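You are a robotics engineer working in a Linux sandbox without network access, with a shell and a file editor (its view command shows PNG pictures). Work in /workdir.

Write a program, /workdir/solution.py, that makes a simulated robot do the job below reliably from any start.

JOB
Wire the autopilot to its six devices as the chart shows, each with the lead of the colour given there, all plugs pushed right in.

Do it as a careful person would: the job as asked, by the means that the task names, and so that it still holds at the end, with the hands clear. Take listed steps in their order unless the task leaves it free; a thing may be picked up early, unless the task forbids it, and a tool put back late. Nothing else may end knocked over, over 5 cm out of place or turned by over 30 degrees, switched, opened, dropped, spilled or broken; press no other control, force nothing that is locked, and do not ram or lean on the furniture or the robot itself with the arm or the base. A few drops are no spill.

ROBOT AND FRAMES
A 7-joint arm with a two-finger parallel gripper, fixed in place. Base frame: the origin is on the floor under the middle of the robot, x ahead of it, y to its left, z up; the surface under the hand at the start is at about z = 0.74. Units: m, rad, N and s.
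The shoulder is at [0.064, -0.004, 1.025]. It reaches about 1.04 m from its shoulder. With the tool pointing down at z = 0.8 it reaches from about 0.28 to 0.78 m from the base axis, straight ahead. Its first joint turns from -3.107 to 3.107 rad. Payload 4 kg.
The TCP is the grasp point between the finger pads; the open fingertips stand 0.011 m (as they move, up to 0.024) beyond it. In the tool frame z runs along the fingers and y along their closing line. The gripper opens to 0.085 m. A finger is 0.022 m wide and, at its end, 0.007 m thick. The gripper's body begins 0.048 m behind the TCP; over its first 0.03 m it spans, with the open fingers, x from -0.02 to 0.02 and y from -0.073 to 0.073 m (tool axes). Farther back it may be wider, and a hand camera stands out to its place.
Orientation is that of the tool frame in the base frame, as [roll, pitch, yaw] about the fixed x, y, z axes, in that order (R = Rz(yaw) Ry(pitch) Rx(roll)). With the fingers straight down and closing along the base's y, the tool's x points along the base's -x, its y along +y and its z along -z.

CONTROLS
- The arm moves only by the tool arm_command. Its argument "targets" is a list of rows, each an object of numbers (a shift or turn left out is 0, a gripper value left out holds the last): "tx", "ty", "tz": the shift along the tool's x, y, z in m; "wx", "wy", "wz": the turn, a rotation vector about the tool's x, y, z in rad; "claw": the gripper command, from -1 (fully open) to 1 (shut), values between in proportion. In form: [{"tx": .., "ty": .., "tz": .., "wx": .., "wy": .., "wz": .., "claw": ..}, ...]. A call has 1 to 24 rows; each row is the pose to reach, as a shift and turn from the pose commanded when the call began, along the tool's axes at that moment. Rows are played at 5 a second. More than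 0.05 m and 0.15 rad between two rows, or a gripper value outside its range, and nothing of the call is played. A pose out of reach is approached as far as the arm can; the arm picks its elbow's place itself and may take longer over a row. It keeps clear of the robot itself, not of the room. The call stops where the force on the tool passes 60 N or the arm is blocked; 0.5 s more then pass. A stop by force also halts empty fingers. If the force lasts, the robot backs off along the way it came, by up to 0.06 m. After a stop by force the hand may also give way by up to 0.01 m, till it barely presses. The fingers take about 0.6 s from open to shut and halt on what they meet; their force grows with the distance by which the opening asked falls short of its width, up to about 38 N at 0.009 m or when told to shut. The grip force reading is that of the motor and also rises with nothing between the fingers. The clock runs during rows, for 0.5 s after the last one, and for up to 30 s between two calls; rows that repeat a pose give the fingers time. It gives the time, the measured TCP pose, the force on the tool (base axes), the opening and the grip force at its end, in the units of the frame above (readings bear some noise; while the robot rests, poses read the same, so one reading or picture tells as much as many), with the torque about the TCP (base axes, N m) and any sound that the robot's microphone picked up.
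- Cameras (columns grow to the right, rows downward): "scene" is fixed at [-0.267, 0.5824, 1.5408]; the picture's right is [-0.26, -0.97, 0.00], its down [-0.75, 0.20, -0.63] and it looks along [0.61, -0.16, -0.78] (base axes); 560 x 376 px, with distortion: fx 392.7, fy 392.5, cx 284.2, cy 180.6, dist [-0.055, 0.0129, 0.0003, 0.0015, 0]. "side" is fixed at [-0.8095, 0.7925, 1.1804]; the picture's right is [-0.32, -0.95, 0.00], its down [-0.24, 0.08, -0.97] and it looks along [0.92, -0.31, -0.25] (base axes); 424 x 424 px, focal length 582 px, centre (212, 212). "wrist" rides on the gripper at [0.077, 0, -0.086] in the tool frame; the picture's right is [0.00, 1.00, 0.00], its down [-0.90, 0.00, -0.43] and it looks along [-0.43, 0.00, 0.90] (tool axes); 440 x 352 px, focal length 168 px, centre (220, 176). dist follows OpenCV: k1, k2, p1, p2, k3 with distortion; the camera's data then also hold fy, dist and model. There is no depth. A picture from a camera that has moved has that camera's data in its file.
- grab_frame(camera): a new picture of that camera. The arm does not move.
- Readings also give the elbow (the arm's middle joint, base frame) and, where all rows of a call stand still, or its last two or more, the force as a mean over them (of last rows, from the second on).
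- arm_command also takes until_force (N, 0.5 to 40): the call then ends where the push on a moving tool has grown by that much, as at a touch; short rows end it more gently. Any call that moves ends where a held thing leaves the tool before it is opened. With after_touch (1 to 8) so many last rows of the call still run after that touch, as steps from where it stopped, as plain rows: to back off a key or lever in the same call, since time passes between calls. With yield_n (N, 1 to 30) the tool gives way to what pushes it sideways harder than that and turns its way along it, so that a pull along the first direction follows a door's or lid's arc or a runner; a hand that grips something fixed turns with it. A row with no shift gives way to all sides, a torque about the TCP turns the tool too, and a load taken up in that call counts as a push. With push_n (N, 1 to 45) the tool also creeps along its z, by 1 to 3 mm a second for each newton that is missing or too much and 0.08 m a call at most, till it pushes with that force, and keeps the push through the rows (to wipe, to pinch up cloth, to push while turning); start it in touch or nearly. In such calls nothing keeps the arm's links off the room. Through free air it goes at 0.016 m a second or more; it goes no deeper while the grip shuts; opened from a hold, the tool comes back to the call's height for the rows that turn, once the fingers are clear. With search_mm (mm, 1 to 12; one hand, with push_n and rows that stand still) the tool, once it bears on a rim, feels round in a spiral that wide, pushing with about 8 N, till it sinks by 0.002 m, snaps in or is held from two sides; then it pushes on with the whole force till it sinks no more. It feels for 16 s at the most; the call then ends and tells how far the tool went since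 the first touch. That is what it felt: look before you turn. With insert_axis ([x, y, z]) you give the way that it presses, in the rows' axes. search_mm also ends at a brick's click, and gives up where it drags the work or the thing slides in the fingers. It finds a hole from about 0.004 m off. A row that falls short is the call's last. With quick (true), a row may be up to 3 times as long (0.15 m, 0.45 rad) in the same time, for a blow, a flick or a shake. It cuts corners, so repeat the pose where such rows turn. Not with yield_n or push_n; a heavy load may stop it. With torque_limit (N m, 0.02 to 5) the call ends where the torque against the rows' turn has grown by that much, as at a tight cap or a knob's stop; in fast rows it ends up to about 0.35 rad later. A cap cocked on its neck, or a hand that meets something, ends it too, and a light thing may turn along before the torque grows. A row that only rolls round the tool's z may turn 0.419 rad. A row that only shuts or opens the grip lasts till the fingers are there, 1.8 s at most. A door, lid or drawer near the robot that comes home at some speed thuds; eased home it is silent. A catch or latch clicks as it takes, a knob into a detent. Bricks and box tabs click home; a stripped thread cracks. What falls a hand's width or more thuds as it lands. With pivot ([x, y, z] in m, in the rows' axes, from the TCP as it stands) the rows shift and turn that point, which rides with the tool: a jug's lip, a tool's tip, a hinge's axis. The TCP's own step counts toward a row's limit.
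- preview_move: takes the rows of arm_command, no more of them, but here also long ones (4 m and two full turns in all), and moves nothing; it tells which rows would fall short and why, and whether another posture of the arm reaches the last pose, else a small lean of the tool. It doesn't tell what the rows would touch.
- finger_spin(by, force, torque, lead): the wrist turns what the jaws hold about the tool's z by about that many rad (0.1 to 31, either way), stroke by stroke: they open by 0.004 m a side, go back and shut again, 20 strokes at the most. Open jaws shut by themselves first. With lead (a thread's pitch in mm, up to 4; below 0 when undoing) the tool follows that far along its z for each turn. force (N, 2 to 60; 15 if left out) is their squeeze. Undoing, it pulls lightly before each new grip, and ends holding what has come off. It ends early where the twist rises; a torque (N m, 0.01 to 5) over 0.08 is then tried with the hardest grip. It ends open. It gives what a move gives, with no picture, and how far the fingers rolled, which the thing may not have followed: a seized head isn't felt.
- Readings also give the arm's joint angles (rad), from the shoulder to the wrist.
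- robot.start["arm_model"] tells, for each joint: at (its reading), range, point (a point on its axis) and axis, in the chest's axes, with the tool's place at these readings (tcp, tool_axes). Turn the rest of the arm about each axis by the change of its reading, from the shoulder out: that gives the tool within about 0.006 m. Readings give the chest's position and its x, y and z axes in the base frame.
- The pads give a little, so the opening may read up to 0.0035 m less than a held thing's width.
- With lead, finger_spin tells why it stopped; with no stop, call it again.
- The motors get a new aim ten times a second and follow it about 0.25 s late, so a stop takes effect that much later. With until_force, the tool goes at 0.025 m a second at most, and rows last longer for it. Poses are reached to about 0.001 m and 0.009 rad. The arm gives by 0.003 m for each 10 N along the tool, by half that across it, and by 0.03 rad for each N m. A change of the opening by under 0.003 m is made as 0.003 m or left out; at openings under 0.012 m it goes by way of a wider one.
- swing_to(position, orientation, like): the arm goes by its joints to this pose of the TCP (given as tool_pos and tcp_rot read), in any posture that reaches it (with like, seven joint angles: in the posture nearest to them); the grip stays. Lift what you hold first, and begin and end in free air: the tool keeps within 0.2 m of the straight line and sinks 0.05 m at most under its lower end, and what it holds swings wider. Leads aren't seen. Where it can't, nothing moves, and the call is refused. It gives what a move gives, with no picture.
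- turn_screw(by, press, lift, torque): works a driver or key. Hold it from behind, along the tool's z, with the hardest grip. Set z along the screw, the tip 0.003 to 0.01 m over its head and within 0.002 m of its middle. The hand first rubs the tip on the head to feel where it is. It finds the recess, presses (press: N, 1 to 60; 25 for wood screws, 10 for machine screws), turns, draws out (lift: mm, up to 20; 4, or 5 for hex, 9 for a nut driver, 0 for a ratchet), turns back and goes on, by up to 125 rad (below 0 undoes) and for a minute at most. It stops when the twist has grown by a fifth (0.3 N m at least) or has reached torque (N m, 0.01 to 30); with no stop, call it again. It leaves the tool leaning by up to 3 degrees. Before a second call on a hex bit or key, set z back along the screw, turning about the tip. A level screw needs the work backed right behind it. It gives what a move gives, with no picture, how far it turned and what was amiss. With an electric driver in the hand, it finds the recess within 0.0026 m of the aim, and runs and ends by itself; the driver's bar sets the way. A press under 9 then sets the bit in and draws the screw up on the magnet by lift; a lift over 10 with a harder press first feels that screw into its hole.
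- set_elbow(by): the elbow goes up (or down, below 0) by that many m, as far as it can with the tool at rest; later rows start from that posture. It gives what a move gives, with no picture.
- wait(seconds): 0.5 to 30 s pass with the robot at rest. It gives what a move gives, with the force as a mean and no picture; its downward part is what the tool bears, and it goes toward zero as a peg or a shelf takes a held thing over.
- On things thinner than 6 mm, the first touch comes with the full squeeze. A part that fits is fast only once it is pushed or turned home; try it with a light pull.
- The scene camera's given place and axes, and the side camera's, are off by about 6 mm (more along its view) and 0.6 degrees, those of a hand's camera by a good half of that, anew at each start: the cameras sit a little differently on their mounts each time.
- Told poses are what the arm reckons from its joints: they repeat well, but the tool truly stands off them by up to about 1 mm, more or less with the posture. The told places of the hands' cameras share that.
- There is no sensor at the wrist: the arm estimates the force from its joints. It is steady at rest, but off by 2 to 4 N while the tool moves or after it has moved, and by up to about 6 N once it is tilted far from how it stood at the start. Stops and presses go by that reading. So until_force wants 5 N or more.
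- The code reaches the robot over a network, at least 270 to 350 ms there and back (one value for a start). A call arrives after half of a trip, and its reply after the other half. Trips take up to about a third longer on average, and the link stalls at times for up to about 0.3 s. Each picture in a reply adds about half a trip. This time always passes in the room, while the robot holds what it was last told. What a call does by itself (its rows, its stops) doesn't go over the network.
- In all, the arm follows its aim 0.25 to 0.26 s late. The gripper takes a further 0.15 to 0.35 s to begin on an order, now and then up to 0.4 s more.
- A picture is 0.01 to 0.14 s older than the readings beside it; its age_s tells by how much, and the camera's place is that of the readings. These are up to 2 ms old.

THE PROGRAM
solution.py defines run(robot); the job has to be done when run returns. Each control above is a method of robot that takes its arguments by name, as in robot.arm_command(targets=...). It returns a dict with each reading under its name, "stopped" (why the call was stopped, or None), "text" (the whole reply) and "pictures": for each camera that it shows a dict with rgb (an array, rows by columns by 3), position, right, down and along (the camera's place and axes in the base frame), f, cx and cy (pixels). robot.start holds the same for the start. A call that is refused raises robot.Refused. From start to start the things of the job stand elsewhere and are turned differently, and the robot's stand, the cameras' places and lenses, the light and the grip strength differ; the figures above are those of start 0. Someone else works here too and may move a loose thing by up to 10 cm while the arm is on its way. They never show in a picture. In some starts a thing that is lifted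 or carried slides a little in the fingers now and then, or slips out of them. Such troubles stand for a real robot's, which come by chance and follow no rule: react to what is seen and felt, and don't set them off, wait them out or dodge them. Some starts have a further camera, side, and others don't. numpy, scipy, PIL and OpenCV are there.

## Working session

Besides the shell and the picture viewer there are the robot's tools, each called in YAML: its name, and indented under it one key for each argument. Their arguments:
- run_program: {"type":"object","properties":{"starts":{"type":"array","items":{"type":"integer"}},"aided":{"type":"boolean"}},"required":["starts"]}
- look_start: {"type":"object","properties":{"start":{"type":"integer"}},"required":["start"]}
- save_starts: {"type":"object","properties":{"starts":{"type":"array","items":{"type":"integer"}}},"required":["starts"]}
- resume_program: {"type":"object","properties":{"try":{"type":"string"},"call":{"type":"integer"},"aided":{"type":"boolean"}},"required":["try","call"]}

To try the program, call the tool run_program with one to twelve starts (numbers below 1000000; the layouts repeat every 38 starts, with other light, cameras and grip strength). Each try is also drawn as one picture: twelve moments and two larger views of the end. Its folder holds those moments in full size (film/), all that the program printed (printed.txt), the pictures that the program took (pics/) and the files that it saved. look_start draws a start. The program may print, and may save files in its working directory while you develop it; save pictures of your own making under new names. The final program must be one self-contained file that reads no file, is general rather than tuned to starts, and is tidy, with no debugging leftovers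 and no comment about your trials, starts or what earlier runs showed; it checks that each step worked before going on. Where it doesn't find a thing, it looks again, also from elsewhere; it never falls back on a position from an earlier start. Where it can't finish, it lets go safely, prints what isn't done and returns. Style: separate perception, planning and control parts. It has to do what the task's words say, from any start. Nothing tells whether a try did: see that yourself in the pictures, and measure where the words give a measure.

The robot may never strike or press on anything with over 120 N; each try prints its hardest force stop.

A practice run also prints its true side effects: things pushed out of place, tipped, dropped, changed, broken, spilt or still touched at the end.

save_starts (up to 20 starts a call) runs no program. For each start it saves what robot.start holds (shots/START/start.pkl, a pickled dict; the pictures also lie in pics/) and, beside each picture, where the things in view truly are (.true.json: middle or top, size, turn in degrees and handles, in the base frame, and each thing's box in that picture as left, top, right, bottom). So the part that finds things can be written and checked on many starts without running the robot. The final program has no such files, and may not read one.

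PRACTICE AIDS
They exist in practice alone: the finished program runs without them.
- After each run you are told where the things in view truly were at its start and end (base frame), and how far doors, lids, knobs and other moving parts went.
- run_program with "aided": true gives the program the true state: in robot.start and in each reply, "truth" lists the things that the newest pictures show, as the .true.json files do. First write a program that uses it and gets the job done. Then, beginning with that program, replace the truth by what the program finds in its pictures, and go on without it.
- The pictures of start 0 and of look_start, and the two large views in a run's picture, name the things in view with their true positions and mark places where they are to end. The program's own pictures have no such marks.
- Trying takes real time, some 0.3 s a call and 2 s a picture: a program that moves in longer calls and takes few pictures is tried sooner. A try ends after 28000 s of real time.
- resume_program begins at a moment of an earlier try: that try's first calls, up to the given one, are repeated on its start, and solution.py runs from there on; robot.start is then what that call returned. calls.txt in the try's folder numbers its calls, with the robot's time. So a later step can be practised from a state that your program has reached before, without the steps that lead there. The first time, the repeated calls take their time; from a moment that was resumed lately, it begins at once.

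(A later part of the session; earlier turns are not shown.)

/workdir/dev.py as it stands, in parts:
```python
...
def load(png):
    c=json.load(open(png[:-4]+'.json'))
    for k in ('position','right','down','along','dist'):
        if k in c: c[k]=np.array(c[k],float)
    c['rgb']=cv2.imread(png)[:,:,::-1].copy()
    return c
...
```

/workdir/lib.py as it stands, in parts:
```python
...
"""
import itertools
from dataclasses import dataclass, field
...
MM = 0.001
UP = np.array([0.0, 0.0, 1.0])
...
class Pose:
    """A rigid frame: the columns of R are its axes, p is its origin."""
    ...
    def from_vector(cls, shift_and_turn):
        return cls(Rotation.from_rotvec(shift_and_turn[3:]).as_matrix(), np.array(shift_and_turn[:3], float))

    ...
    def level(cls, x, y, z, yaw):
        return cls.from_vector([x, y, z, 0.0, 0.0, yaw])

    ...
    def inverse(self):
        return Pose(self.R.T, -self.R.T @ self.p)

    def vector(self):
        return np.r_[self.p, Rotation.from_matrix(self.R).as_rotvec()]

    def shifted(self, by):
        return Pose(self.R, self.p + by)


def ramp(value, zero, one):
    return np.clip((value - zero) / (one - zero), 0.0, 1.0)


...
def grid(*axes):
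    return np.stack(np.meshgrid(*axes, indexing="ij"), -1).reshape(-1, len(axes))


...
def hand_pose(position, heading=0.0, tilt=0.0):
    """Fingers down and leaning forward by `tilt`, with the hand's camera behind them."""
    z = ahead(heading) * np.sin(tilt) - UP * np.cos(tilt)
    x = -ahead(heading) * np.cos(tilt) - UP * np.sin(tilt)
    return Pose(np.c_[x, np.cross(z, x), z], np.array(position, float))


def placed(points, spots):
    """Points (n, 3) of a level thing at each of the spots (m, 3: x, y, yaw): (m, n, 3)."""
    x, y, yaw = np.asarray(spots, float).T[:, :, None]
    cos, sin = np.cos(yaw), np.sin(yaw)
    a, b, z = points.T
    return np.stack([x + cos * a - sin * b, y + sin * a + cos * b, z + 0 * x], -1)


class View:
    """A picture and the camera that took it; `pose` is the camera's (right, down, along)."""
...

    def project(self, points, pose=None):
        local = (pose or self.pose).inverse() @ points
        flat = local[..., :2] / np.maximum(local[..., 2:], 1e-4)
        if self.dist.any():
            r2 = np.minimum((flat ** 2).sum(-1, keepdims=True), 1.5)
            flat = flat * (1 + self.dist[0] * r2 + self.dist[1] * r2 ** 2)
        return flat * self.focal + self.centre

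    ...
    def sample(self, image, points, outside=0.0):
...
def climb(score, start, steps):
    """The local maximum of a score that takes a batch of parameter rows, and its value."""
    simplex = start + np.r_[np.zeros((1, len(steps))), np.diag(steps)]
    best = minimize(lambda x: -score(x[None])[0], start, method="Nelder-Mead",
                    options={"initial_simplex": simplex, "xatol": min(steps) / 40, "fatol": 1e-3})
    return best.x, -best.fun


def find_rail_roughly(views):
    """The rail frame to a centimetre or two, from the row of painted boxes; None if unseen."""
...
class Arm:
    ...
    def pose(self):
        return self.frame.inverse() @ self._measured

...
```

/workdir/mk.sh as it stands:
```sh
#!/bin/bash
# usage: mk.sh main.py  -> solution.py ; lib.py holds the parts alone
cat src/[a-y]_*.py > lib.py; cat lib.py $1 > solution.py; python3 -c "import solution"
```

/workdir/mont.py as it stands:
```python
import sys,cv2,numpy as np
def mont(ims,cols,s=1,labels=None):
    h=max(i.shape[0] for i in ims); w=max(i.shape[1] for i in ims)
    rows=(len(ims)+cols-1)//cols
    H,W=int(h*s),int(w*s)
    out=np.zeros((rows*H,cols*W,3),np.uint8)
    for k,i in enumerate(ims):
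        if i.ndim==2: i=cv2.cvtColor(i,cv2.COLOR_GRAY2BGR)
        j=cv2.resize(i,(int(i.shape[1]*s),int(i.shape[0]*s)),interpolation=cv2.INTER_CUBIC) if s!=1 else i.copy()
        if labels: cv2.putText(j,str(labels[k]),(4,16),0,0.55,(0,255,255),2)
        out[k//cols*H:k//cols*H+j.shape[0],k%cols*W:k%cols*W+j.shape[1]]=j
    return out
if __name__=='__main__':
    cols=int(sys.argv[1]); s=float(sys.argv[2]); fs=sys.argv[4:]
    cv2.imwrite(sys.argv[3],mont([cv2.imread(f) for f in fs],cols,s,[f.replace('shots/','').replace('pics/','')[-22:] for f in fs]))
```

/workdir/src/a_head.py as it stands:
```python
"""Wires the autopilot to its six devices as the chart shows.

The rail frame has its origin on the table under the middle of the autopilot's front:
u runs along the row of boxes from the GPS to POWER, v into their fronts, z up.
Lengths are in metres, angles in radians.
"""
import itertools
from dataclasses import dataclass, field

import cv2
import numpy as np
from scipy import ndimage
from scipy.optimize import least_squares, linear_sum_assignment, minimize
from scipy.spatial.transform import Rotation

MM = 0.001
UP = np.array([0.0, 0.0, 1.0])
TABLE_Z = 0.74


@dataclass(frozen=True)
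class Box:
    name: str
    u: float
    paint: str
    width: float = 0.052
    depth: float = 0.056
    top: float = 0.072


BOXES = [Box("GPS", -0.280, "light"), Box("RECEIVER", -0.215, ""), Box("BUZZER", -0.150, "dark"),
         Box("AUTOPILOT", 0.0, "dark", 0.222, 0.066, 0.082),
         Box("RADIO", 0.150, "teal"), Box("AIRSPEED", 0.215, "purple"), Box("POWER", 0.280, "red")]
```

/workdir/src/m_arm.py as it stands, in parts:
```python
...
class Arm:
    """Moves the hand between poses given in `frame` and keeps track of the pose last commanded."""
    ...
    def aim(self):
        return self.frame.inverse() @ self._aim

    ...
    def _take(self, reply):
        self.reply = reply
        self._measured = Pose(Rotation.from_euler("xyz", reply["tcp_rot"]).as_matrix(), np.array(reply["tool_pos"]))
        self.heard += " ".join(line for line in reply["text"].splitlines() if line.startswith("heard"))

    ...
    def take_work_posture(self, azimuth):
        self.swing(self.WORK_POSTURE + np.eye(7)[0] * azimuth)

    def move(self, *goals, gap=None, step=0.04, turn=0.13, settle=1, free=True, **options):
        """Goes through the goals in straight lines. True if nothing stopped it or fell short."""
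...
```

View /workdir/v/a.png

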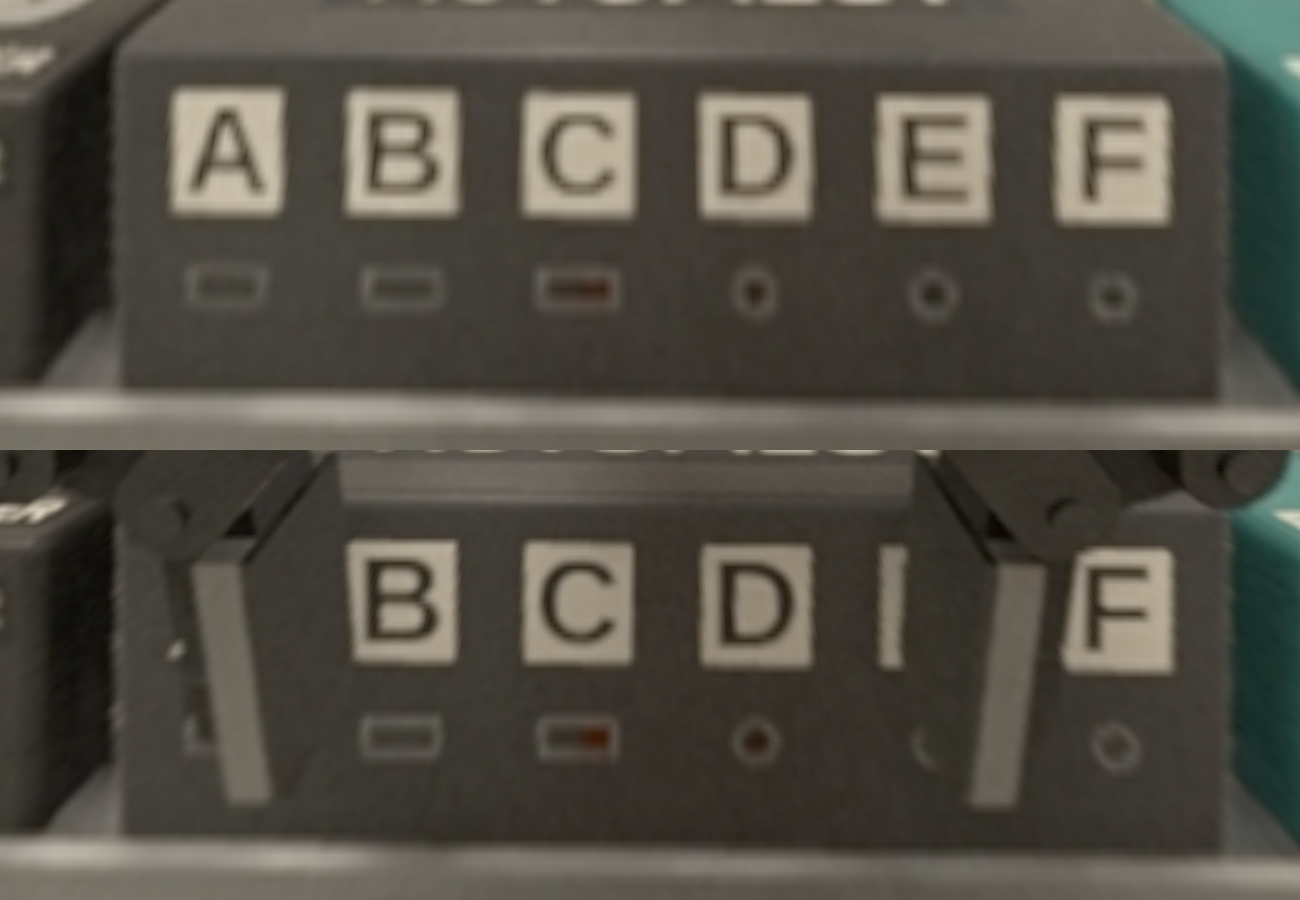

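```bash
cd /workdir; cat >> src/a_head.py <<'E'
PORTS = {letter: 0.034 * (k - 2.5) for k, letter in enumerate("ABCDEF")}
SOCKET_Z = 0.036
LABEL_Z = 0.062
LABEL_HALF = (0.011, 0.012)
E
cat > src/d_fine.py <<'E'


LABELS = np.array([[u, 0.0, LABEL_Z] for u in PORTS.values()])


def label_outline(margin):
    """Points round a port's white label, from its middle; `margin` outside its edge."""
    a, b = np.add(LABEL_HALF, margin)
    run = np.linspace(-0.8, 0.8, 5)
    return np.array([[side * a, 0, t * LABEL_HALF[1]] for side in (-1, 1) for t in run]
                    + [[t * LABEL_HALF[0], 0, side * b] for side in (-1, 1) for t in run])


def label_contrast(view, grey, middles, margin):
    """How much brighter it is just inside the outline of labels at these places than just outside."""
    inner, outer = (view.sample(grey, middles[..., None, :] + label_outline(m)) for m in (-margin, margin))
    return ((inner - outer) / (inner + outer + 0.05)).mean(-1)


def find_label_row(view):
    """The rail frame, from a view whose camera is given in a rough rail frame."""
    grey = cv2.GaussianBlur(view.rgb.mean(2), (0, 0), 0.7)
    spots = grid(np.arange(-0.06, 0.061, 0.003), np.arange(-0.05, 0.051, 0.003), np.arange(-0.15, 0.151, 0.025))

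    def score(spots):
        return label_contrast(view, grey, placed(LABELS, spots), 2 * MM).mean(-1)

    (u, v, yaw), best = climb(score, spots[np.argmax(score(spots))], [0.002, 0.002, 0.02])
    return Pose.level(u, v, 0, yaw) if best > 0.12 else None


def label_pixels(view):
    """The middles of the labels that show well in a view: their places on the rail and in the picture."""
    grey = view.rgb.mean(2)
    shifts = grid(np.arange(-10, 10.1) * MM, [0], np.arange(-12, 12.1) * MM)
    row = LABELS + shifts[np.argmax(label_contrast(view, grey, LABELS + shifts[:, None], 1.5 * MM).mean(1))]
    shifts = grid(np.arange(-2.4, 2.5, 0.2) * MM, [0], np.arange(-3, 3.1, 0.2) * MM)
    contrast = label_contrast(view, grey, row + shifts[:, None], 0.8 * MM)
    clear = contrast.max(0) > max(0.1, 0.8 * np.median(contrast.max(0)))
    return LABELS[clear], view.project(row + shifts[contrast.argmax(0)])[clear]


def calibrate(views):
    """The rail's true frame in the frame of the views, the hand camera's offset, and the misfit in pixels."""
    seen = [label_pixels(view) for view in views]
    spread = np.array([4 * MM, 4 * MM, 6 * MM, 0.007, 0.007, 0.007])

    def misfit(x):
        rail, offset = Pose.level(x[0], x[1], 0, x[2]), Pose.from_vector(x[3:])
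        return np.concatenate([(view.project(rail @ points, view.pose @ offset) - pixels).ravel()
                               for view, (points, pixels) in zip(views, seen)])

    x = least_squares(lambda x: np.r_[misfit(x) / 0.8, x[3:] / spread], np.zeros(9), loss="soft_l1", x_scale=0.01).x
    errors = misfit(x)
    return (Pose.level(x[0], x[1], 0, x[2]), Pose.from_vector(x[3:]),
            np.median(np.abs(errors)) if len(errors) >= 24 else np.inf)
E
cat src/[a-y]_*.py > lib.py
cat > t2.py <<'E'
from lib import *
import pickle,time,sys
np.set_printoptions(precision=2,suppress=True,linewidth=170)
def views(D,rail,idx,off=None):
    out=[]
    for k in idx:
        v=View(D['log'][k]['pictures']['wrist']); v.pose=rail.inverse()@v.pose
        if off: v.pose=v.pose@off
        out.append(v)
    return out
def cal(path,idx,verbose=True):
    D=pickle.load(open(path+'/log.pkl','rb')); rail=Pose(*D['rail']) if 'rail' in D else Pose.level(*D['x'][:2],.74,D['x'][2])
    t=time.time(); d=find_label_row(views(D,rail,idx[:1])[0]); rail=rail@d
    V=views(D,rail,idx); r,off,m=calibrate(V)
    if verbose: print(path,d.vector()[[0,1,5]]*1e3,[len(label_pixels(v)[0]) for v in V],r.vector()[[0,1,5]]*1e3,off.vector()*1e3,round(m,2),round(time.time()-t,1))
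    return D,rail@r,off
if __name__=='__main__':
  for s in (0,22):
    D,rail,off=cal(f'runs/008_start{s}',[1,2,3,4,5,7]); print(rail.vector()*1e3)
    for v in views(D,rail,[1,2,3,4,5,7],off):
        P,px=label_pixels(v); print('   ',(v.project(P)-px).T.ravel())
    D,rail,off=cal(f'runs/008_start{s}',[1,2,4,5]); print(rail.vector()*1e3)
    D,rail,off=cal(f'runs/007_start{s}',[0,4,5,6,7]); print(rail.vector()*1e3)
E
python3 t2.py
```

```text
runs/008_start0 [ -7.93   1.05 -14.45] [6, 4, 6, 4, 3, 4] [ 0.72 -0.2   1.08] [ 0.28  1.64 -1.37  5.39 -2.85  1.74] 0.18 1.1
[ 372.77  502.36  740.      0.      0.   -789.53]
    [-0.27 -0.24 -0.31 -0.48 -0.09 -0.02 -0.5  -0.67 -0.84 -0.17 -0.25 -0.42]
    [ 0.1   0.15  0.02  0.05 -0.3  -0.17 -0.13 -0.13]
    [-0.01  0.08  0.2   0.33  0.24  0.23  0.71  0.57  0.57  0.43  0.86  0.58]
    [-0.06  0.18 -0.02 -0.25 -0.13 -0.1  -0.25 -0.11]
    [-0.23 -0.23 -0.18 -0.   -0.   -0.21]
    [-0.05  0.16 -0.01  0.07  0.29  0.1   0.19  0.29]
runs/008_start0 [ -7.93   1.05 -14.45] [6, 4, 4, 3] [ 0.69 -0.15  2.77] [ 0.24  1.76 -1.47  6.92 -2.84  0.74] 0.12 0.9
[ 372.78  502.41  740.      0.      0.   -787.84]
runs/007_start0 [-7.85 -0.75 -2.03] [6, 4, 3, 4, 4] [ 1.47  0.89 -7.07] [-1.62  1.23 -1.14  2.69  0.13  2.12] 0.12 0.7
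[ 373.58  501.    740.      0.      0.   -786.57]
runs/008_start22 [ 2.95 -5.17 -6.28] [6, 4, 6, 4, 4, 5] [  4.34  -0.49 -10.74] [-3.51  0.12  0.8   3.35 -3.12 -0.23] 0.15 0.8
[ 480.96  538.9   740.      0.      0.   -787.81]
    [-0.27 -0.17  0.23 -0.09 -0.02 -0.03 -0.09 -0.25 -0.42 -0.59  0.08  0.08]
    [-0.24 -0.48 -0.21  0.11  0.1   0.25  0.02  0.39]
    [-0.44 -0.33  0.18  0.01  0.22  0.14 -0.45  0.15  0.   -0.15 -0.3   0.15]
    [-0.22  0.    0.   -0.14  0.11  0.    0.    0.19]
    [ 0.3   0.   -0.27 -0.24  0.22  0.    0.21 -0.  ]
    [ 0.14  0.09 -0.03 -0.03 -0.03  0.29 -0.19 -0.39  0.29  0.1 ]
runs/008_start22 [ 2.95 -5.17 -6.28] [6, 4, 4, 4] [  4.38  -0.38 -10.49] [-3.55  0.24  0.73  3.42 -3.17  0.03] 0.1 0.8
[ 481.07  538.96  740.      0.      0.   -787.57]
runs/007_start22 [  2.41  -4.49 -15.85] [4, 0, 1, 0, 2] [ 0.33 -0.85  0.17] [-0.46 -1.21  1.15 -0.59  0.25  1.44] inf 0.7
[ 478.14  542.14  740.      0.      0.   -786.44]
```

```bash
cd /workdir; cat > t3.py <<'E'
from lib import *
import pickle
from mont import mont
ims=[]
for r,ks in (('008_start0',(7,10,11)),('008_start22',(6,10,11))):
  D=pickle.load(open(f'runs/{r}/log.pkl','rb'))
  for k in ks:
    L=D['log'][k]; v=View(L['pictures']['wrist']); T=Pose(Rotation.from_euler('xyz',L['tcp_rot']).as_matrix(),np.array(L['tool_pos']))
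    v.pose=T.inverse()@v.pose; print(v.pose.p,v.pose.R[:,2],L['finger_gap'],v.focal,v.centre)
    im=cv2.resize((v.rgb[190:270,120:320,::-1]**.6*255).astype(np.uint8),None,fx=4,fy=4,interpolation=cv2.INTER_CUBIC)
    for P in grid([-.011,.011],[-.0496,-.0426,.0426,.0496],[.011,-.011]):
        x,y=(v.project(P)-[120,190]+.5)*4; cv2.circle(im,(int(x),int(y)),2,(0,0,255),-1)
    ims.append(im)
cv2.imwrite('v/a.png',mont(ims,2,1))
E
python3 t3.py
```

```text
[ 0.07672865  0.00158809 -0.08601054] [-0.4286254  -0.00227891  0.90347943] 0.0852 [167.7 167.7] [219.5 175.5]
[ 0.07601577  0.00081158 -0.08608829] [-4.27315499e-01 -2.80528342e-04  9.04102531e-01] 0.0852 [167.7 167.7] [219.5 175.5]
[ 7.73796684e-02  7.64432080e-05 -8.65942901e-02] [-4.28980688e-01  8.99170245e-04  9.03313213e-01] 0.0852 [167.7 167.7] [219.5 175.5]
[ 0.0758265  -0.00053462 -0.08593175] [-0.43010644  0.00195047  0.90277608] 0.0853 [167.7 167.7] [219.5 175.5]
[ 0.07690603 -0.00087387 -0.08654293] [-0.42958346 -0.00118768  0.90302638] 0.0853 [167.7 167.7] [219.5 175.5]
[ 0.07633071  0.00079996 -0.08623244] [-0.42858796  0.00109152  0.9034994 ] 0.0853 [167.7 167.7] [219.5 175.5]
```

View /workdir/v/a.png

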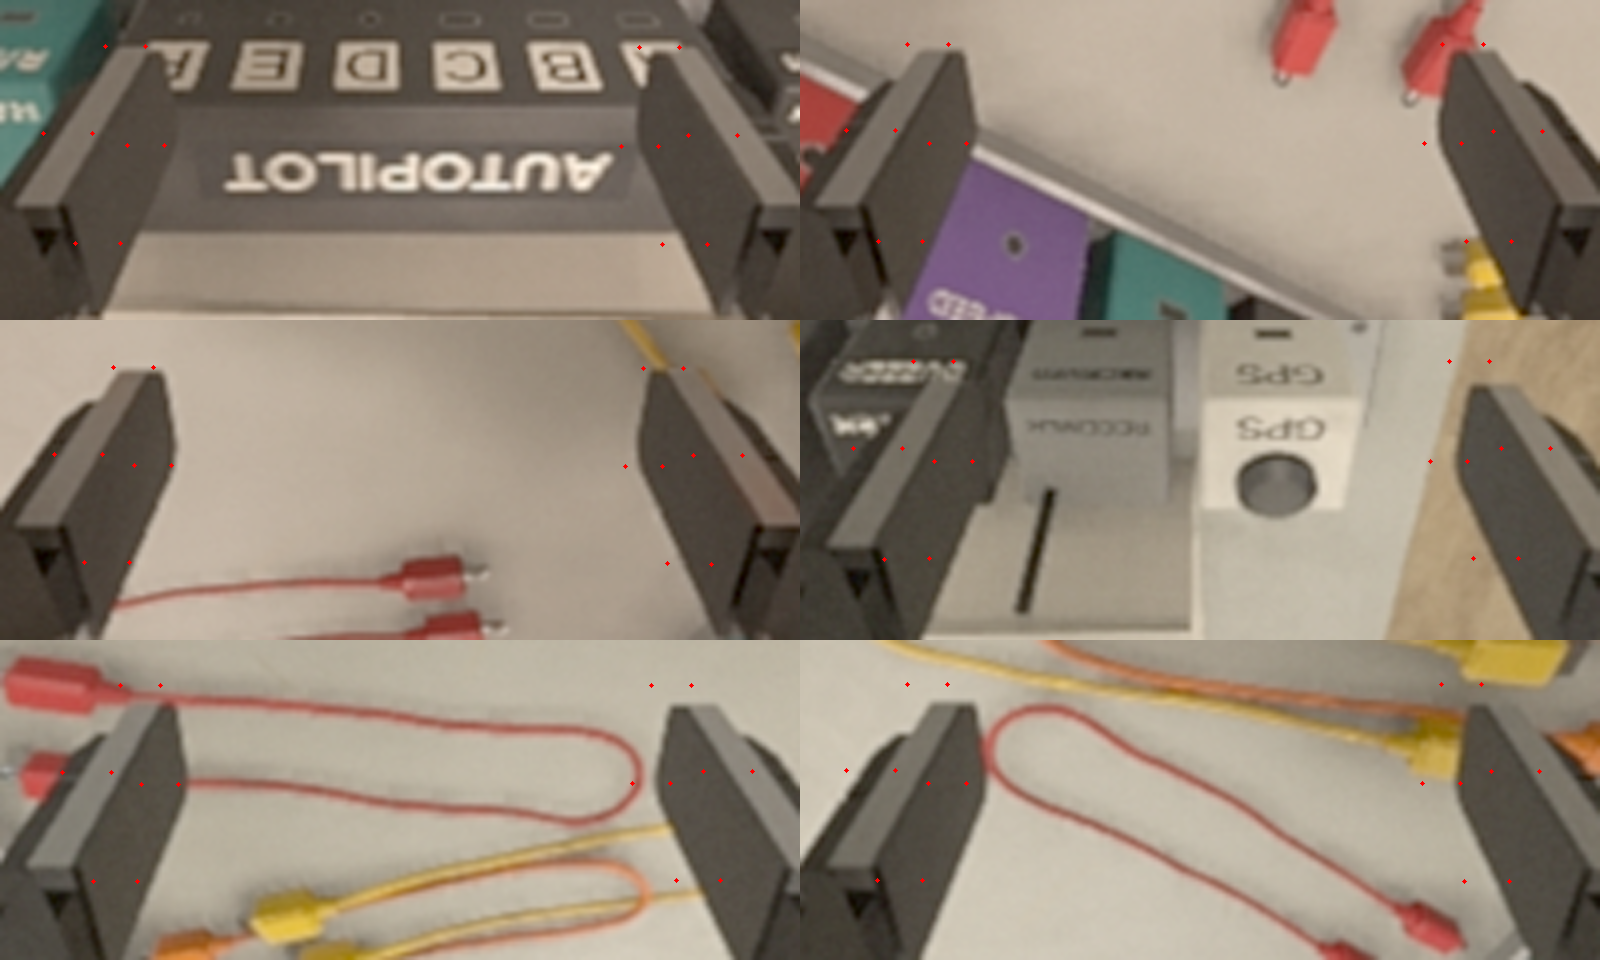

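```bash
cd /workdir; cat > t4.py <<'E'
from lib import *
import pickle
np.set_printoptions(precision=2,suppress=True,linewidth=170)
def outline(view,side,g):
    zt,yi,yo,hx=g
    c=np.array([[hx,yo,zt-.006],[hx,yo,zt],[hx,yi,zt],[-hx,yi,zt],[-hx,yi,zt-.02]])*[1,side,1]
    px=view.project(c); pts=[];nr=[]
    for a,b in zip(px[:-1],px[1:]):
        d=(b-a)/np.linalg.norm(b-a); n=np.array([d[1],-d[0]])*-side
        for t in np.linspace(.2,.8,6): pts.append(a+t*(b-a)); nr.append(n)
    return np.array(pts),np.array(nr)
def contrast(grey,pts,nr,sh,m=1.):
    f=lambda p: ndimage.map_coordinates(grey,[p[...,1],p[...,0]],order=1)
    o,i=f(pts+sh[:,None]+m*nr),f(pts+sh[:,None]-m*nr)
    return (o-i).mean(-1)
V=[]
for s in range(38):
    st=pickle.load(open(f'shots/{s}/start.pkl','rb')); v=View(st['pictures']['wrist']); T=Pose(Rotation.from_euler('xyz',st['tcp_rot']).as_matrix(),np.array(st['tool_pos']))
    v.pose=T.inverse()@v.pose; V.append(v)
print(np.mean([v.pose.vector() for v in V],0)*1e3,np.std([v.pose.vector() for v in V],0)*1e3, [round(v.focal[0]) for v in V])
def fit(g):
    out=[];tot=0
    for v in V:
        grey=v.rgb.mean(2); r=[]
        for side in (-1,1):
            pts,nr=outline(v,side,g); sh=grid(np.arange(-14,14.1),np.arange(-14,14.1))
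            x,b=climb(lambda s:contrast(grey,pts,nr,s)*100,sh[contrast(grey,pts,nr,sh).argmax()],[.5,.5]); r+=[*x,b]; tot+=b
        out.append(r)
    return np.array(out),tot/76
for g in ([.011,.0426,.0496,.011],[.011,.0426,.0506,.011],[.011,.0426,.0506,.0105],[.011,.0426,.0506,.0115],[.011,.0426,.0501,.011]):
    o,t=fit(np.array(g)); print(g,t,np.median(o,0),o.mean(0),o.std(0))
print(np.c_[o,o[:,3]-o[:,0],o[:,4]-o[:,1]][:14])
E
python3 t4.py
```

```text
[  76.95    0.    -86.21 -348.68 -349.19 1542.33] [0.98 0.68 0.33 1.06 1.02 1.02] [168, 168, 168, 168, 168, 168, 168, 168, 168, 168, 168, 168, 168, 168, 168, 168, 168, 168, 168, 168, 168, 168, 168, 168, 168, 168, 168, 168, 168, 168, 168, 168, 168, 168, 168, 168, 168, 168]
[0.011, 0.0426, 0.0496, 0.011] 22.411336905077885 [ 0.06  1.8  26.09  1.62  0.95 17.97] [-0.68  1.72 25.25  2.19  1.7  19.57] [4.84 3.91 6.41 5.18 5.84 7.68]
[0.011, 0.0426, 0.0506, 0.011] 22.254649312872637 [ 0.68  3.02 26.    1.3   0.85 17.38] [-0.32  1.84 25.26  1.49  1.56 19.25] [4.95 4.19 6.88 4.84 5.33 8.94]
[0.011, 0.0426, 0.0506, 0.0105] 24.445828920916508 [ 0.46  2.72 29.7   1.38  1.6  17.93] [-0.47  1.86 28.29  2.13  2.12 20.6 ] [4.78 4.43 8.12 4.87 5.31 9.81]
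[0.011, 0.0426, 0.0506, 0.0115] 20.86006834632472 [ 0.52  4.1  23.52  1.99  1.76 16.44] [-0.78  3.12 23.37  1.78  2.36 18.35] [4.59 4.53 5.67 4.78 5.42 7.87]
[0.011, 0.0426, 0.0501, 0.011] 22.62113470780222 [ 0.49  2.65 26.51  1.16  0.79 17.48] [-0.47  1.71 25.67  1.34  0.98 19.57] [4.93 4.12 6.85 4.72 4.97 8.71]
[[  2.98   0.37  24.86   2.81  -0.04  26.73  -0.17  -0.4 ]
 [-14.4    4.16  27.26   9.77  13.35  13.37  24.17   9.19]
 [  3.72   2.97  16.79   1.05   3.54  13.92  -2.67   0.57]
 [  2.35   7.97  36.03  -2.55   8.71  20.91  -4.9    0.74]
 [ -5.39  -4.28  18.    -8.47  -3.5    7.29  -3.08   0.78]
 [  0.03   3.52  18.69   6.82   4.24  19.18   6.79   0.72]
 [ -7.1    6.52  28.2   -3.34   6.92  18.54   3.75   0.41]
 [  6.91  -3.03  25.59   2.19  -7.84  14.67  -4.71  -4.81]
 [ -0.23   6.6   28.17   1.08   3.55  15.29   1.31  -3.05]
 [  0.66   3.34  30.24  -8.06   1.64  11.75  -8.72  -1.69]
 [  1.19  -3.81  29.81   0.55  -8.89  17.44  -0.64  -5.08]
 [  0.75   4.49  35.93   3.64   0.34  17.97   2.88  -4.15]
 [  6.06  -4.28  13.46   1.65  -2.55  24.8   -4.41   1.73]
 [ -4.38   3.16  14.41  -4.46   0.58  11.35  -0.08  -2.58]]
```

```bash
cd /workdir; cat > t5.py <<'E'
from lib import *
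import pickle
from mont import mont
np.set_printoptions(precision=2,suppress=True,linewidth=170)
ims=[]
for s in range(12):
    st=pickle.load(open(f'shots/{s}/start.pkl','rb')); v=View(st['pictures']['wrist']); T=Pose(Rotation.from_euler('xyz',st['tcp_rot']).as_matrix(),np.array(st['tool_pos']))
    v.pose=T.inverse()@v.pose
    if s<6: print(s,v.pose.vector()*1e3,st['pictures']['wrist']['position'],st['tool_pos'],st['tcp_rot'])
    im=cv2.resize((v.rgb[185:270,115:325,::-1]**.6*255).astype(np.uint8),None,fx=2.5,fy=2.5,interpolation=cv2.INTER_CUBIC)
    for P in grid([-.011,.011],[-.0496,-.0426,.0426,.0496],[.011]):
        x,y=(v.project(P)-[115,185]+.5)*2.5; cv2.circle(im,(int(x),int(y)),2,(0,0,255),-1)
    ims.append(im)
cv2.imwrite('v/a.png',mont(ims,3,1))
D=pickle.load(open(f'runs/008_start22/log.pkl','rb'))
for L in D['log']:
    v=View(L['pictures']['wrist']); T=Pose(Rotation.from_euler('xyz',L['tcp_rot']).as_matrix(),np.array(L['tool_pos']))
    print((T.inverse()@v.pose).vector()*1e3,L['pictures']['wrist']['age_s'])
E
python3 t5.py
```

```text
0 [  77.5     0.63  -86.4  -348.27 -347.86 1541.03] [0.34 0.33 1.15] [0.4203, 0.3252, 1.0647] [-3.141, 0.0, 3.14]
1 [  77.67   -0.39  -86.45 -348.77 -349.8  1542.55] [0.01 0.41 1.2 ] [0.09, 0.4128, 1.1154] [3.14, -0.002, -3.142]
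2 [  77.1    -0.99  -86.4  -347.16 -351.09 1543.34] [0.22 0.35 1.17] [0.302, 0.3471, 1.0881] [3.14, 0.0, 3.14]
3 [  76.27    1.13  -86.35 -351.06 -350.11 1544.66] [0.24 0.34 1.19] [0.3137, 0.3363, 1.106] [3.141, -0.002, 3.14]
4 [  76.3    -0.6   -86.3  -346.65 -349.17 1541.53] [0.05 0.44 1.15] [0.1254, 0.4424, 1.0625] [-3.142, 0.0, -3.142]
5 [  76.7     0.88  -86.2  -349.04 -348.65 1542.62] [ 0.37 -0.1   1.22] [0.4491, -0.0994, 1.1312] [3.141, 0.0, 3.142]
[  75.84   -0.36  -85.41 -349.27 -349.81 1542.11] 0.029
[  75.61   -0.03  -85.76 -347.84 -348.95 1541.97] 0.053
[  76.43   -0.08  -86.07 -348.62 -349.27 1542.87] 0.047
[  75.83   -0.07  -85.77 -348.74 -346.31 1542.36] 0.048
[  76.06    0.43  -85.88 -349.39 -345.08 1541.44] 0.045
[  76.16    0.33  -86.28 -348.63 -348.83 1542.38] 0.047
[  75.83   -0.53  -85.93 -350.05 -347.21 1541.63] 0.038
[  76.05    0.44  -86.32 -345.97 -348.73 1541.28] 0.025
[  75.94   -0.07  -86.24 -348.29 -349.31 1542.79] 0.043
[  75.85    0.43  -86.16 -346.81 -348.67 1540.89] 0.047
[  76.91   -0.87  -86.54 -347.68 -348.95 1544.45] 0.024
[  76.33    0.8   -86.23 -347.85 -346.7  1541.  ] 0.039
[  76.38    0.71  -86.26 -348.22 -347.83 1541.8 ] 0.054
[  76.29   -0.59  -86.15 -348.24 -347.08 1544.06] 0.055
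[  75.83    0.38  -86.34 -347.62 -347.51 1542.05] 0.023
```

View /workdir/v/a.png

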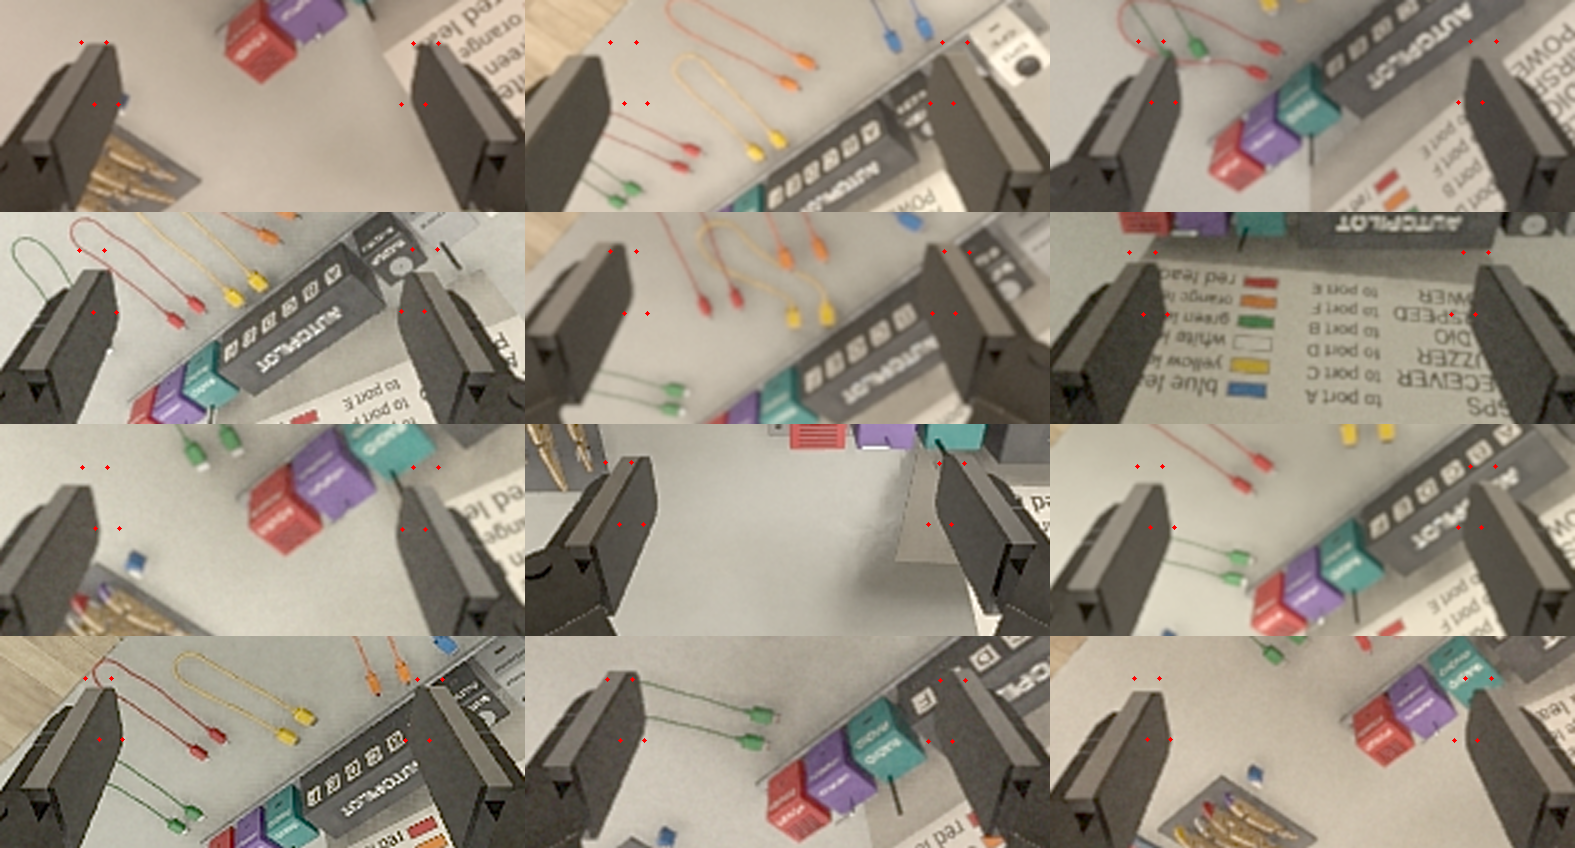

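```bash
cd /workdir; sed -i "/print('refused'/d; /print('swing'/d; s/ as e:/:/" src/m_arm.py; cat > x2.py <<'E'

np.set_printoptions(precision=2,suppress=True,linewidth=170)
def run(robot):
    a=Arm(robot)
    rail=find_rail_roughly([View(p) for p in robot.start['pictures'].values()])
    a.frame=rail
    a.move(a.aim.shifted(UP*max(0,.38-a.aim.p[2])))
    a.take_work_posture(np.arctan2(rail.p[1],rail.p[0]-.06))
    M=Pose(np.array([[0,-.9026,-.4305],[1,0,0],[0,-.4305,.9026]]),np.array([.077,0,-.086]))
    def go(P,**k):
        a.move(P,**k); s=str(P.p*1e3)+' '+str((a.pose.p-P.p)*1e3)
        for i in range(2):
            a._take(robot.wait(seconds=.7)); s+=str((a.pose.p-P.p)*1e3)
        v=View(robot.grab_frame(camera='wrist')['pictures']['wrist']); T=rail.inverse()@v.pose@M.inverse()
        print(s,'cam',(T.p-P.p)*1e3,Rotation.from_matrix(a.pose.R@P.R.T).as_rotvec()*1e3,Rotation.from_matrix(T.R@P.R.T).as_rotvec()*1e3)
    for p in ([0,-.06,.1],[0,-.05,.06],[.001,-.05,.06],[.002,-.05,.06],[.003,-.05,.06],[.002,-.05,.06],[.001,-.05,.06],[0,-.05,.06],[0,-.05,.061],[0,-.05,.062],[0,-.05,.061],[0,-.05,.06],[0,-.045,.06],[.05,-.05,.06],[.1,-.05,.06],[.2,-.05,.06],[0,-.05,.06]):
        go(hand_pose(p,0,.2))
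E
./mk.sh x2.py
```

```text
(no output)
```

run_program:
  starts: [5]

```text
start 5: the program ran to its end; ended at 103 s after 70 calls; force stops 0; side effects: none; picture: runs/009_start5/film.png
truly, at the start (base frame, m): blue lead middle [0.375, 0.19, 0.742]; blue plug middle [0.468, 0.124, 0.746], turned -115.0 degrees; blue plug middle [0.486, 0.162, 0.746], turned -115.0 degrees; yellow lead middle [0.374, -0.038, 0.742]; yellow plug middle [0.481, -0.081, 0.746], turned -101.0 degrees; yellow plug middle [0.489, -0.039, 0.746], turned -101.0 degrees; white lead middle [0.382, 0.351, 0.742]; white plug middle [0.473, 0.28, 0.746], turned -117.0 degrees; white plug middle [0.492, 0.317, 0.746], turned -117.0 degrees; green lead middle [0.383, -0.324, 0.742]; green plug middle [0.483, -0.268, 0.746], turned -71.0 degrees; green plug middle [0.496, -0.308, 0.746], turned -71.0 degrees; orange lead middle [0.43, 0.062, 0.742]; orange plug middle [0.543, 0.082, 0.746], turned -90.0 degrees; orange plug middle [0.543, 0.04, 0.746], turned -90.0 degrees; red lead middle [0.367, -0.124, 0.742]
truly, at the end (base frame, m): blue lead middle [0.375, 0.19, 0.742]; blue plug middle [0.468, 0.124, 0.746], turned -115.0 degrees; blue plug middle [0.486, 0.162, 0.746], turned -115.0 degrees; yellow lead middle [0.374, -0.038, 0.742]; yellow plug middle [0.481, -0.081, 0.746], turned -101.0 degrees; yellow plug middle [0.489, -0.039, 0.746], turned -101.0 degrees; white lead middle [0.382, 0.351, 0.742]; white plug middle [0.473, 0.28, 0.746], turned -117.0 degrees; white plug middle [0.492, 0.317, 0.746], turned -117.0 degrees; green lead middle [0.383, -0.324, 0.742]; green plug middle [0.483, -0.268, 0.746], turned -71.0 degrees; green plug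 middle [0.496, -0.308, 0.746], turned -71.0 degrees; orange lead middle [0.43, 0.062, 0.742]; orange plug middle [0.543, 0.082, 0.746], turned -90.0 degrees; orange plug middle [0.543, 0.04, 0.746], turned -90.0 degrees; red lead middle [0.367, -0.124, 0.742]
[  0. -60. 100.] [ 0.04 -0.93 -0.  ][ 0.13 -1.04 -0.1 ][ 0.13 -1.04 -0.1 ] cam [-0.92 -0.67  0.44] [-1.    0.58 -1.6 ] [-0.73  0.32 -0.79]
[  0. -50.  60.] [-0.25 -1.01  0.1 ][-0.45 -1.01  0.4 ][-0.45 -1.01  0.4 ] cam [-1.14 -0.75  0.45] [-1.    0.58 -1.6 ] [-0.66  0.61 -0.68]
[  1. -50.  60.] [ 0.26 -0.68  0.2 ][ 0.26 -0.78  0.2 ][ 0.26 -0.78  0.2 ] cam [-0.71 -0.32  0.54] [-1.    0.58 -1.6 ] [-0.8   0.58 -0.76]
[  2. -50.  60.] [-0.74 -0.78  0.2 ][-0.74 -0.78  0.2 ][-0.74 -0.78  0.2 ] cam [-1.71 -0.32  0.54] [-1.    0.58 -1.6 ] [-0.8   0.53 -0.76]
[  3. -50.  60.] [-0.42 -0.23  0.2 ][-0.42 -0.33  0.2 ][-0.42 -0.33  0.2 ] cam [-1.27  0.04  0.36] [-1.    0.58 -1.6 ] [-0.56  0.27 -0.87]
[  2. -50.  60.] [-0.42 -0.29  0.  ][-0.22 -0.3  -0.1 ][-0.22 -0.3  -0.1 ] cam [-1.21 -0.14  0.54] [-1.    0.4  -0.63] [-0.81  0.34 -0.53]
[  1. -50.  60.] [-0.64 -0.64  0.2 ][-0.54 -0.64  0.1 ][-0.54 -0.64  0.1 ] cam [-1.57 -0.45  0.57] [-1.   -0.58 -0.83] [-0.45  0.14 -0.98]
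[  0. -50.  60.] [ 0.46 -0.64  0.1 ][ 0.46 -0.64  0.1 ][ 0.46 -0.64  0.1 ] cam [-0.57 -0.45  0.57] [-1.   -0.58 -0.83] [-0.45  0.14 -0.98]
[  0. -50.  61.] [-0.72 -0.09  0.2 ][-0.62 -0.2   0.1 ][-0.62 -0.2   0.1 ] cam [-1.45  0.25  0.42] [-1.    0.4  -1.63] [-0.95  0.22 -0.99]
[  0. -50.  62.] [-0.51 -0.    0.2 ][-0.52 -0.1   0.1 ][-0.52 -0.1   0.1 ] cam [-1.27  0.04  0.42] [-1.   -0.58 -1.83] [-0.99  0.19 -0.84]
[  0. -50.  61.] [-0.42 -0.21  0.1 ][-0.52 -0.1   0.2 ][-0.52 -0.1   0.2 ] cam [-1.51  0.24  0.32] [-1.   -0.58 -1.83] [-0.98  0.44 -0.49]
[  0. -50.  60.] [-0.52 -0.3   0.  ][-0.62 -0.2   0.1 ][-0.52 -0.2   0.1 ] cam [-1.35  0.06  0.25] [-1.   -0.58 -1.83] [-0.69  0.37 -1.12]
[  0. -45.  60.] [-0.65 -0.99  0.4 ][-0.65 -1.09  0.4 ][-0.65 -1.09  0.4 ] cam [-1.34 -0.84  0.65] [-1.    0.58 -0.6 ] [-0.7   0.49 -0.62]
[ 50. -50.  60.] [-0.29 -0.48 -0.3 ][-0.28 -0.38 -0.3 ][-0.38 -0.37 -0.3 ] cam [-1.03 -0.33  0.13] [-1.    0.58 -0.6 ] [-0.85  0.25 -1.02]
[100. -50.  60.] [-0.75 -0.52 -0.2 ][-0.84 -0.42 -0.1 ][-0.84 -0.42 -0.1 ] cam [-1.67 -0.22  0.49] [-1.    3.52  3.  ] [-1.36  3.4   2.01]
[200. -50.  60.] [-0.06 -0.38  0.  ][-0.15 -0.18  0.  ][-0.25 -0.17  0.  ] cam [-1.19 -0.06  0.3 ] [-1.    3.52  3.  ] [-1.21  3.59  1.91]
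[  0. -50.  60.] [-1.04 -0.78 -0.1 ][-0.64 -0.7  -0.1 ][-0.64 -0.7  -0.1 ] cam [-1.58 -0.3   0.18] [-1.    1.56  2.6 ] [-1.46  3.46  2.13]
```

```bash
cd /workdir; python3 - <<'E'
s=open('src/d_fine.py').read()
a=s.index('def calibrate')
s=s[:a]+'''def fingertip_outline(margin):
    """Points on the outline of both wide open fingertips as the hand's camera sees them (tool frame)."""
    x, z = FINGER_HALF + margin, 0.011 + margin
    inner, outer = FULL_GAP / 2 - margin, FULL_GAP / 2 + FINGER_THICK + margin
    corners = np.array([[x, outer, z - 0.006], [x, outer, z], [x, inner, z], [-x, inner, z], [-x, inner, z - 0.02]])
    points = np.concatenate([a + np.linspace(0.2, 0.8, 5)[:, None] * (b - a) for a, b in zip(corners, corners[1:])])
    return np.r_[points, points * [1, -1, 1]]


def fingertip_pixels(views):
    """Points on the open fingertips, and where they show in the hand camera's pictures."""
    grey = np.percentile([view.rgb.mean(2) for view in views], 75, axis=0)
    lens = views[0].moved_to(CAMERA_MOUNT)

    def score(shifts):
        inner, outer = (lens.sample(grey, fingertip_outline(m) + shifts[:, None]) for m in (-0.6 * MM, 0.6 * MM))
        return ((outer - inner) / (outer + inner + 0.05)).mean(-1) * 10

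    shifts = grid(*[np.arange(-14, 14.1) * MM] * 3)
    shift, _ = climb(score, shifts[np.argmax(score(shifts))], [0.5 * MM] * 3)
    points = fingertip_outline(0)[[7, 14, 27, 34]]
    return points, lens.project(points + shift)


def calibrate(views):
    """The rail's frame in the frame of the views, the hand camera's offset, and the misfit in pixels."""
    seen = [label_pixels(view) for view in views]
    tips, tip_pixels = fingertip_pixels(views)
    spread = np.array([4 * MM, 4 * MM, 6 * MM, 0.007, 0.007, 0.007])

    def label_misfit(x):
        rail, offset = Pose.level(x[0], x[1], x[2], x[3]), Pose.from_vector(x[4:])
        return np.concatenate([(view.moved_to(view.pose @ offset).project(rail @ points) - pixels).ravel()
                               for view, (points, pixels) in zip(views, seen)])

    def misfit(x):
        tip_misfit = views[0].moved_to(CAMERA_MOUNT @ Pose.from_vector(x[4:])).project(tips) - tip_pixels
        return np.r_[label_misfit(x), tip_misfit.ravel() / 0.3, x[4:] / spread, x[2] / (2 * MM)]

    x = least_squares(misfit, np.zeros(10), loss="soft_l1", x_scale=0.01).x
    errors = np.abs(label_misfit(x))
    return Pose.level(*x[:4]), Pose.from_vector(x[4:]), np.median(errors) if len(errors) >= 24 else np.inf
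'''
open('src/d_fine.py','w').write(s)
s=open('src/b_geometry.py').read()
s=s.replace('''    def project(self, points, pose=None):
        local = (pose or self.pose).inverse() @ points''','''    def moved_to(self, pose):
        view = copy.copy(self)
        view.pose = pose
        return view

    def project(self, points):
        local = self.pose.inverse() @ points''')
s=s.replace('''def ramp(''','''CAMERA_MOUNT = Pose(Rotation.from_euler("xz", [-0.4451, np.pi / 2]).as_matrix(), np.array([0.077, 0.0, -0.0862]))


def ramp(''')
open('src/b_geometry.py','w').write(s)
s=open('src/a_head.py').read()
s=s.replace('import itertools','import copy\nimport itertools')
s+='''
FULL_GAP = 0.0852
FINGER_HALF = 0.0108
FINGER_THICK = 0.0075
'''
open('src/a_head.py','w').write(s)
E
cat > x1.py <<'E'

import pickle
np.set_printoptions(precision=2,suppress=True,linewidth=170)
def run(robot):
    a=Arm(robot)
    rail=find_rail_roughly([View(p) for p in robot.start['pictures'].values()])
    a.frame=rail
    a.move(a.aim.shifted(UP*max(0,.38-a.aim.p[2])))
    az=np.arctan2(rail.p[1],rail.p[0]-.06)
    a.take_work_posture(az)
    log=[]; out=[]
    def go(P,pic=True,gap=None):
        ok=a.move(P,gap=gap); o=a.reply
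        out.append(f"{ok} {np.array(o['joint angles'])}")
        if pic:
            g=robot.grab_frame(camera='wrist'); log.append(dict(o,pictures=g['pictures'],truth=g.get('truth')))
            v=View(g['pictures']['wrist']); return v.moved_to(a.frame.inverse()@v.pose)
    go(hand_pose([0,.01,.41],0,.75))
    a.take_work_posture(az)
    v=go(hand_pose([0,-.08,.21],0,.4))
    a.frame=a.frame@find_label_row(v)
    go(hand_pose([.02,-.03,.15],.55,.35)); go(hand_pose([-.02,-.03,.15],-.55,.35))
    go(hand_pose([0,-.05,.14],0,.35))
    go(hand_pose([0,-.04,.075],0,.2))
    for u in (-.24,0,.24):
        go(hand_pose([u,-.085,.17],0,.05))
    for u in (.3,.2,.1,0,-.1,-.2,-.3):
        go(hand_pose([u,-.075,.085],0,.05))
    pickle.dump(dict(log=log,rail=(a.frame.R,a.frame.p)),open('log.pkl','wb'))
    open('out.txt','w').write('\n'.join(out))
E
./mk.sh x1.py; python3 -c "
from lib import *
print(CAMERA_MOUNT,CAMERA_MOUNT.vector())"; python3 t2.py | grep -v '^    '
```

```text
Pose(R=array([[ 1.66533454e-16, -9.02567615e-01, -4.30548139e-01],
       [ 1.00000000e+00,  1.66533454e-16,  8.32667268e-17],
       [-2.77555756e-17, -4.30548139e-01,  9.02567615e-01]]), p=array([ 0.077 ,  0.    , -0.0862])) [ 0.077       0.         -0.0862     -0.34905765 -0.34905765  1.54246582]
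runs/008_start0 [ -7.93   1.05 -14.45] [6, 4, 6, 4, 3, 4] [ 1.67 -0.23  6.86] [-1.05  0.29 -0.31  5.27 -1.02  0.57] 0.22 1.1
[ 373.41  501.66  738.3     0.      0.   -783.75]
runs/008_start0 [ -7.93   1.05 -14.45] [6, 4, 4, 3] [ 1.53 -0.18  8.35] [-0.97  0.55 -0.25  7.26 -1.26  0.32] 0.23 0.8
[ 373.35  501.8   738.36    0.      0.   -782.26]
runs/007_start0 [-7.85 -0.75 -2.03] [6, 4, 3, 4, 4] [ 0.95  1.89 -5.67] [-1.27 -2.22 10.44  1.4   0.48  0.38] 0.5 1.0
[ 373.91  502.08  730.92    0.      0.   -785.18]
runs/008_start22 [ 2.95 -5.17 -6.28] [6, 4, 6, 4, 4, 5] [  4.41  -0.85 -11.29] [-3.58 -1.99  1.86  2.09 -3.09  0.42] 0.17 0.9
[ 480.76  538.6   737.93    0.      0.   -788.37]
runs/008_start22 [ 2.95 -5.17 -6.28] [6, 4, 4, 4] [  4.33  -0.57 -11.72] [-3.51 -1.59  2.02  3.5  -3.04  0.49] 0.12 0.9
[ 480.9   538.85  737.78    0.      0.   -788.8 ]
runs/007_start22 [  2.41  -4.49 -15.85] [4, 0, 1, 0, 2] [ 3.31 -2.65 -2.64] [-4.18 -2.31  2.21 -1.95  1.79 -0.2 ] inf 0.9
[ 478.97  538.75  739.48    0.      0.   -789.24]
```

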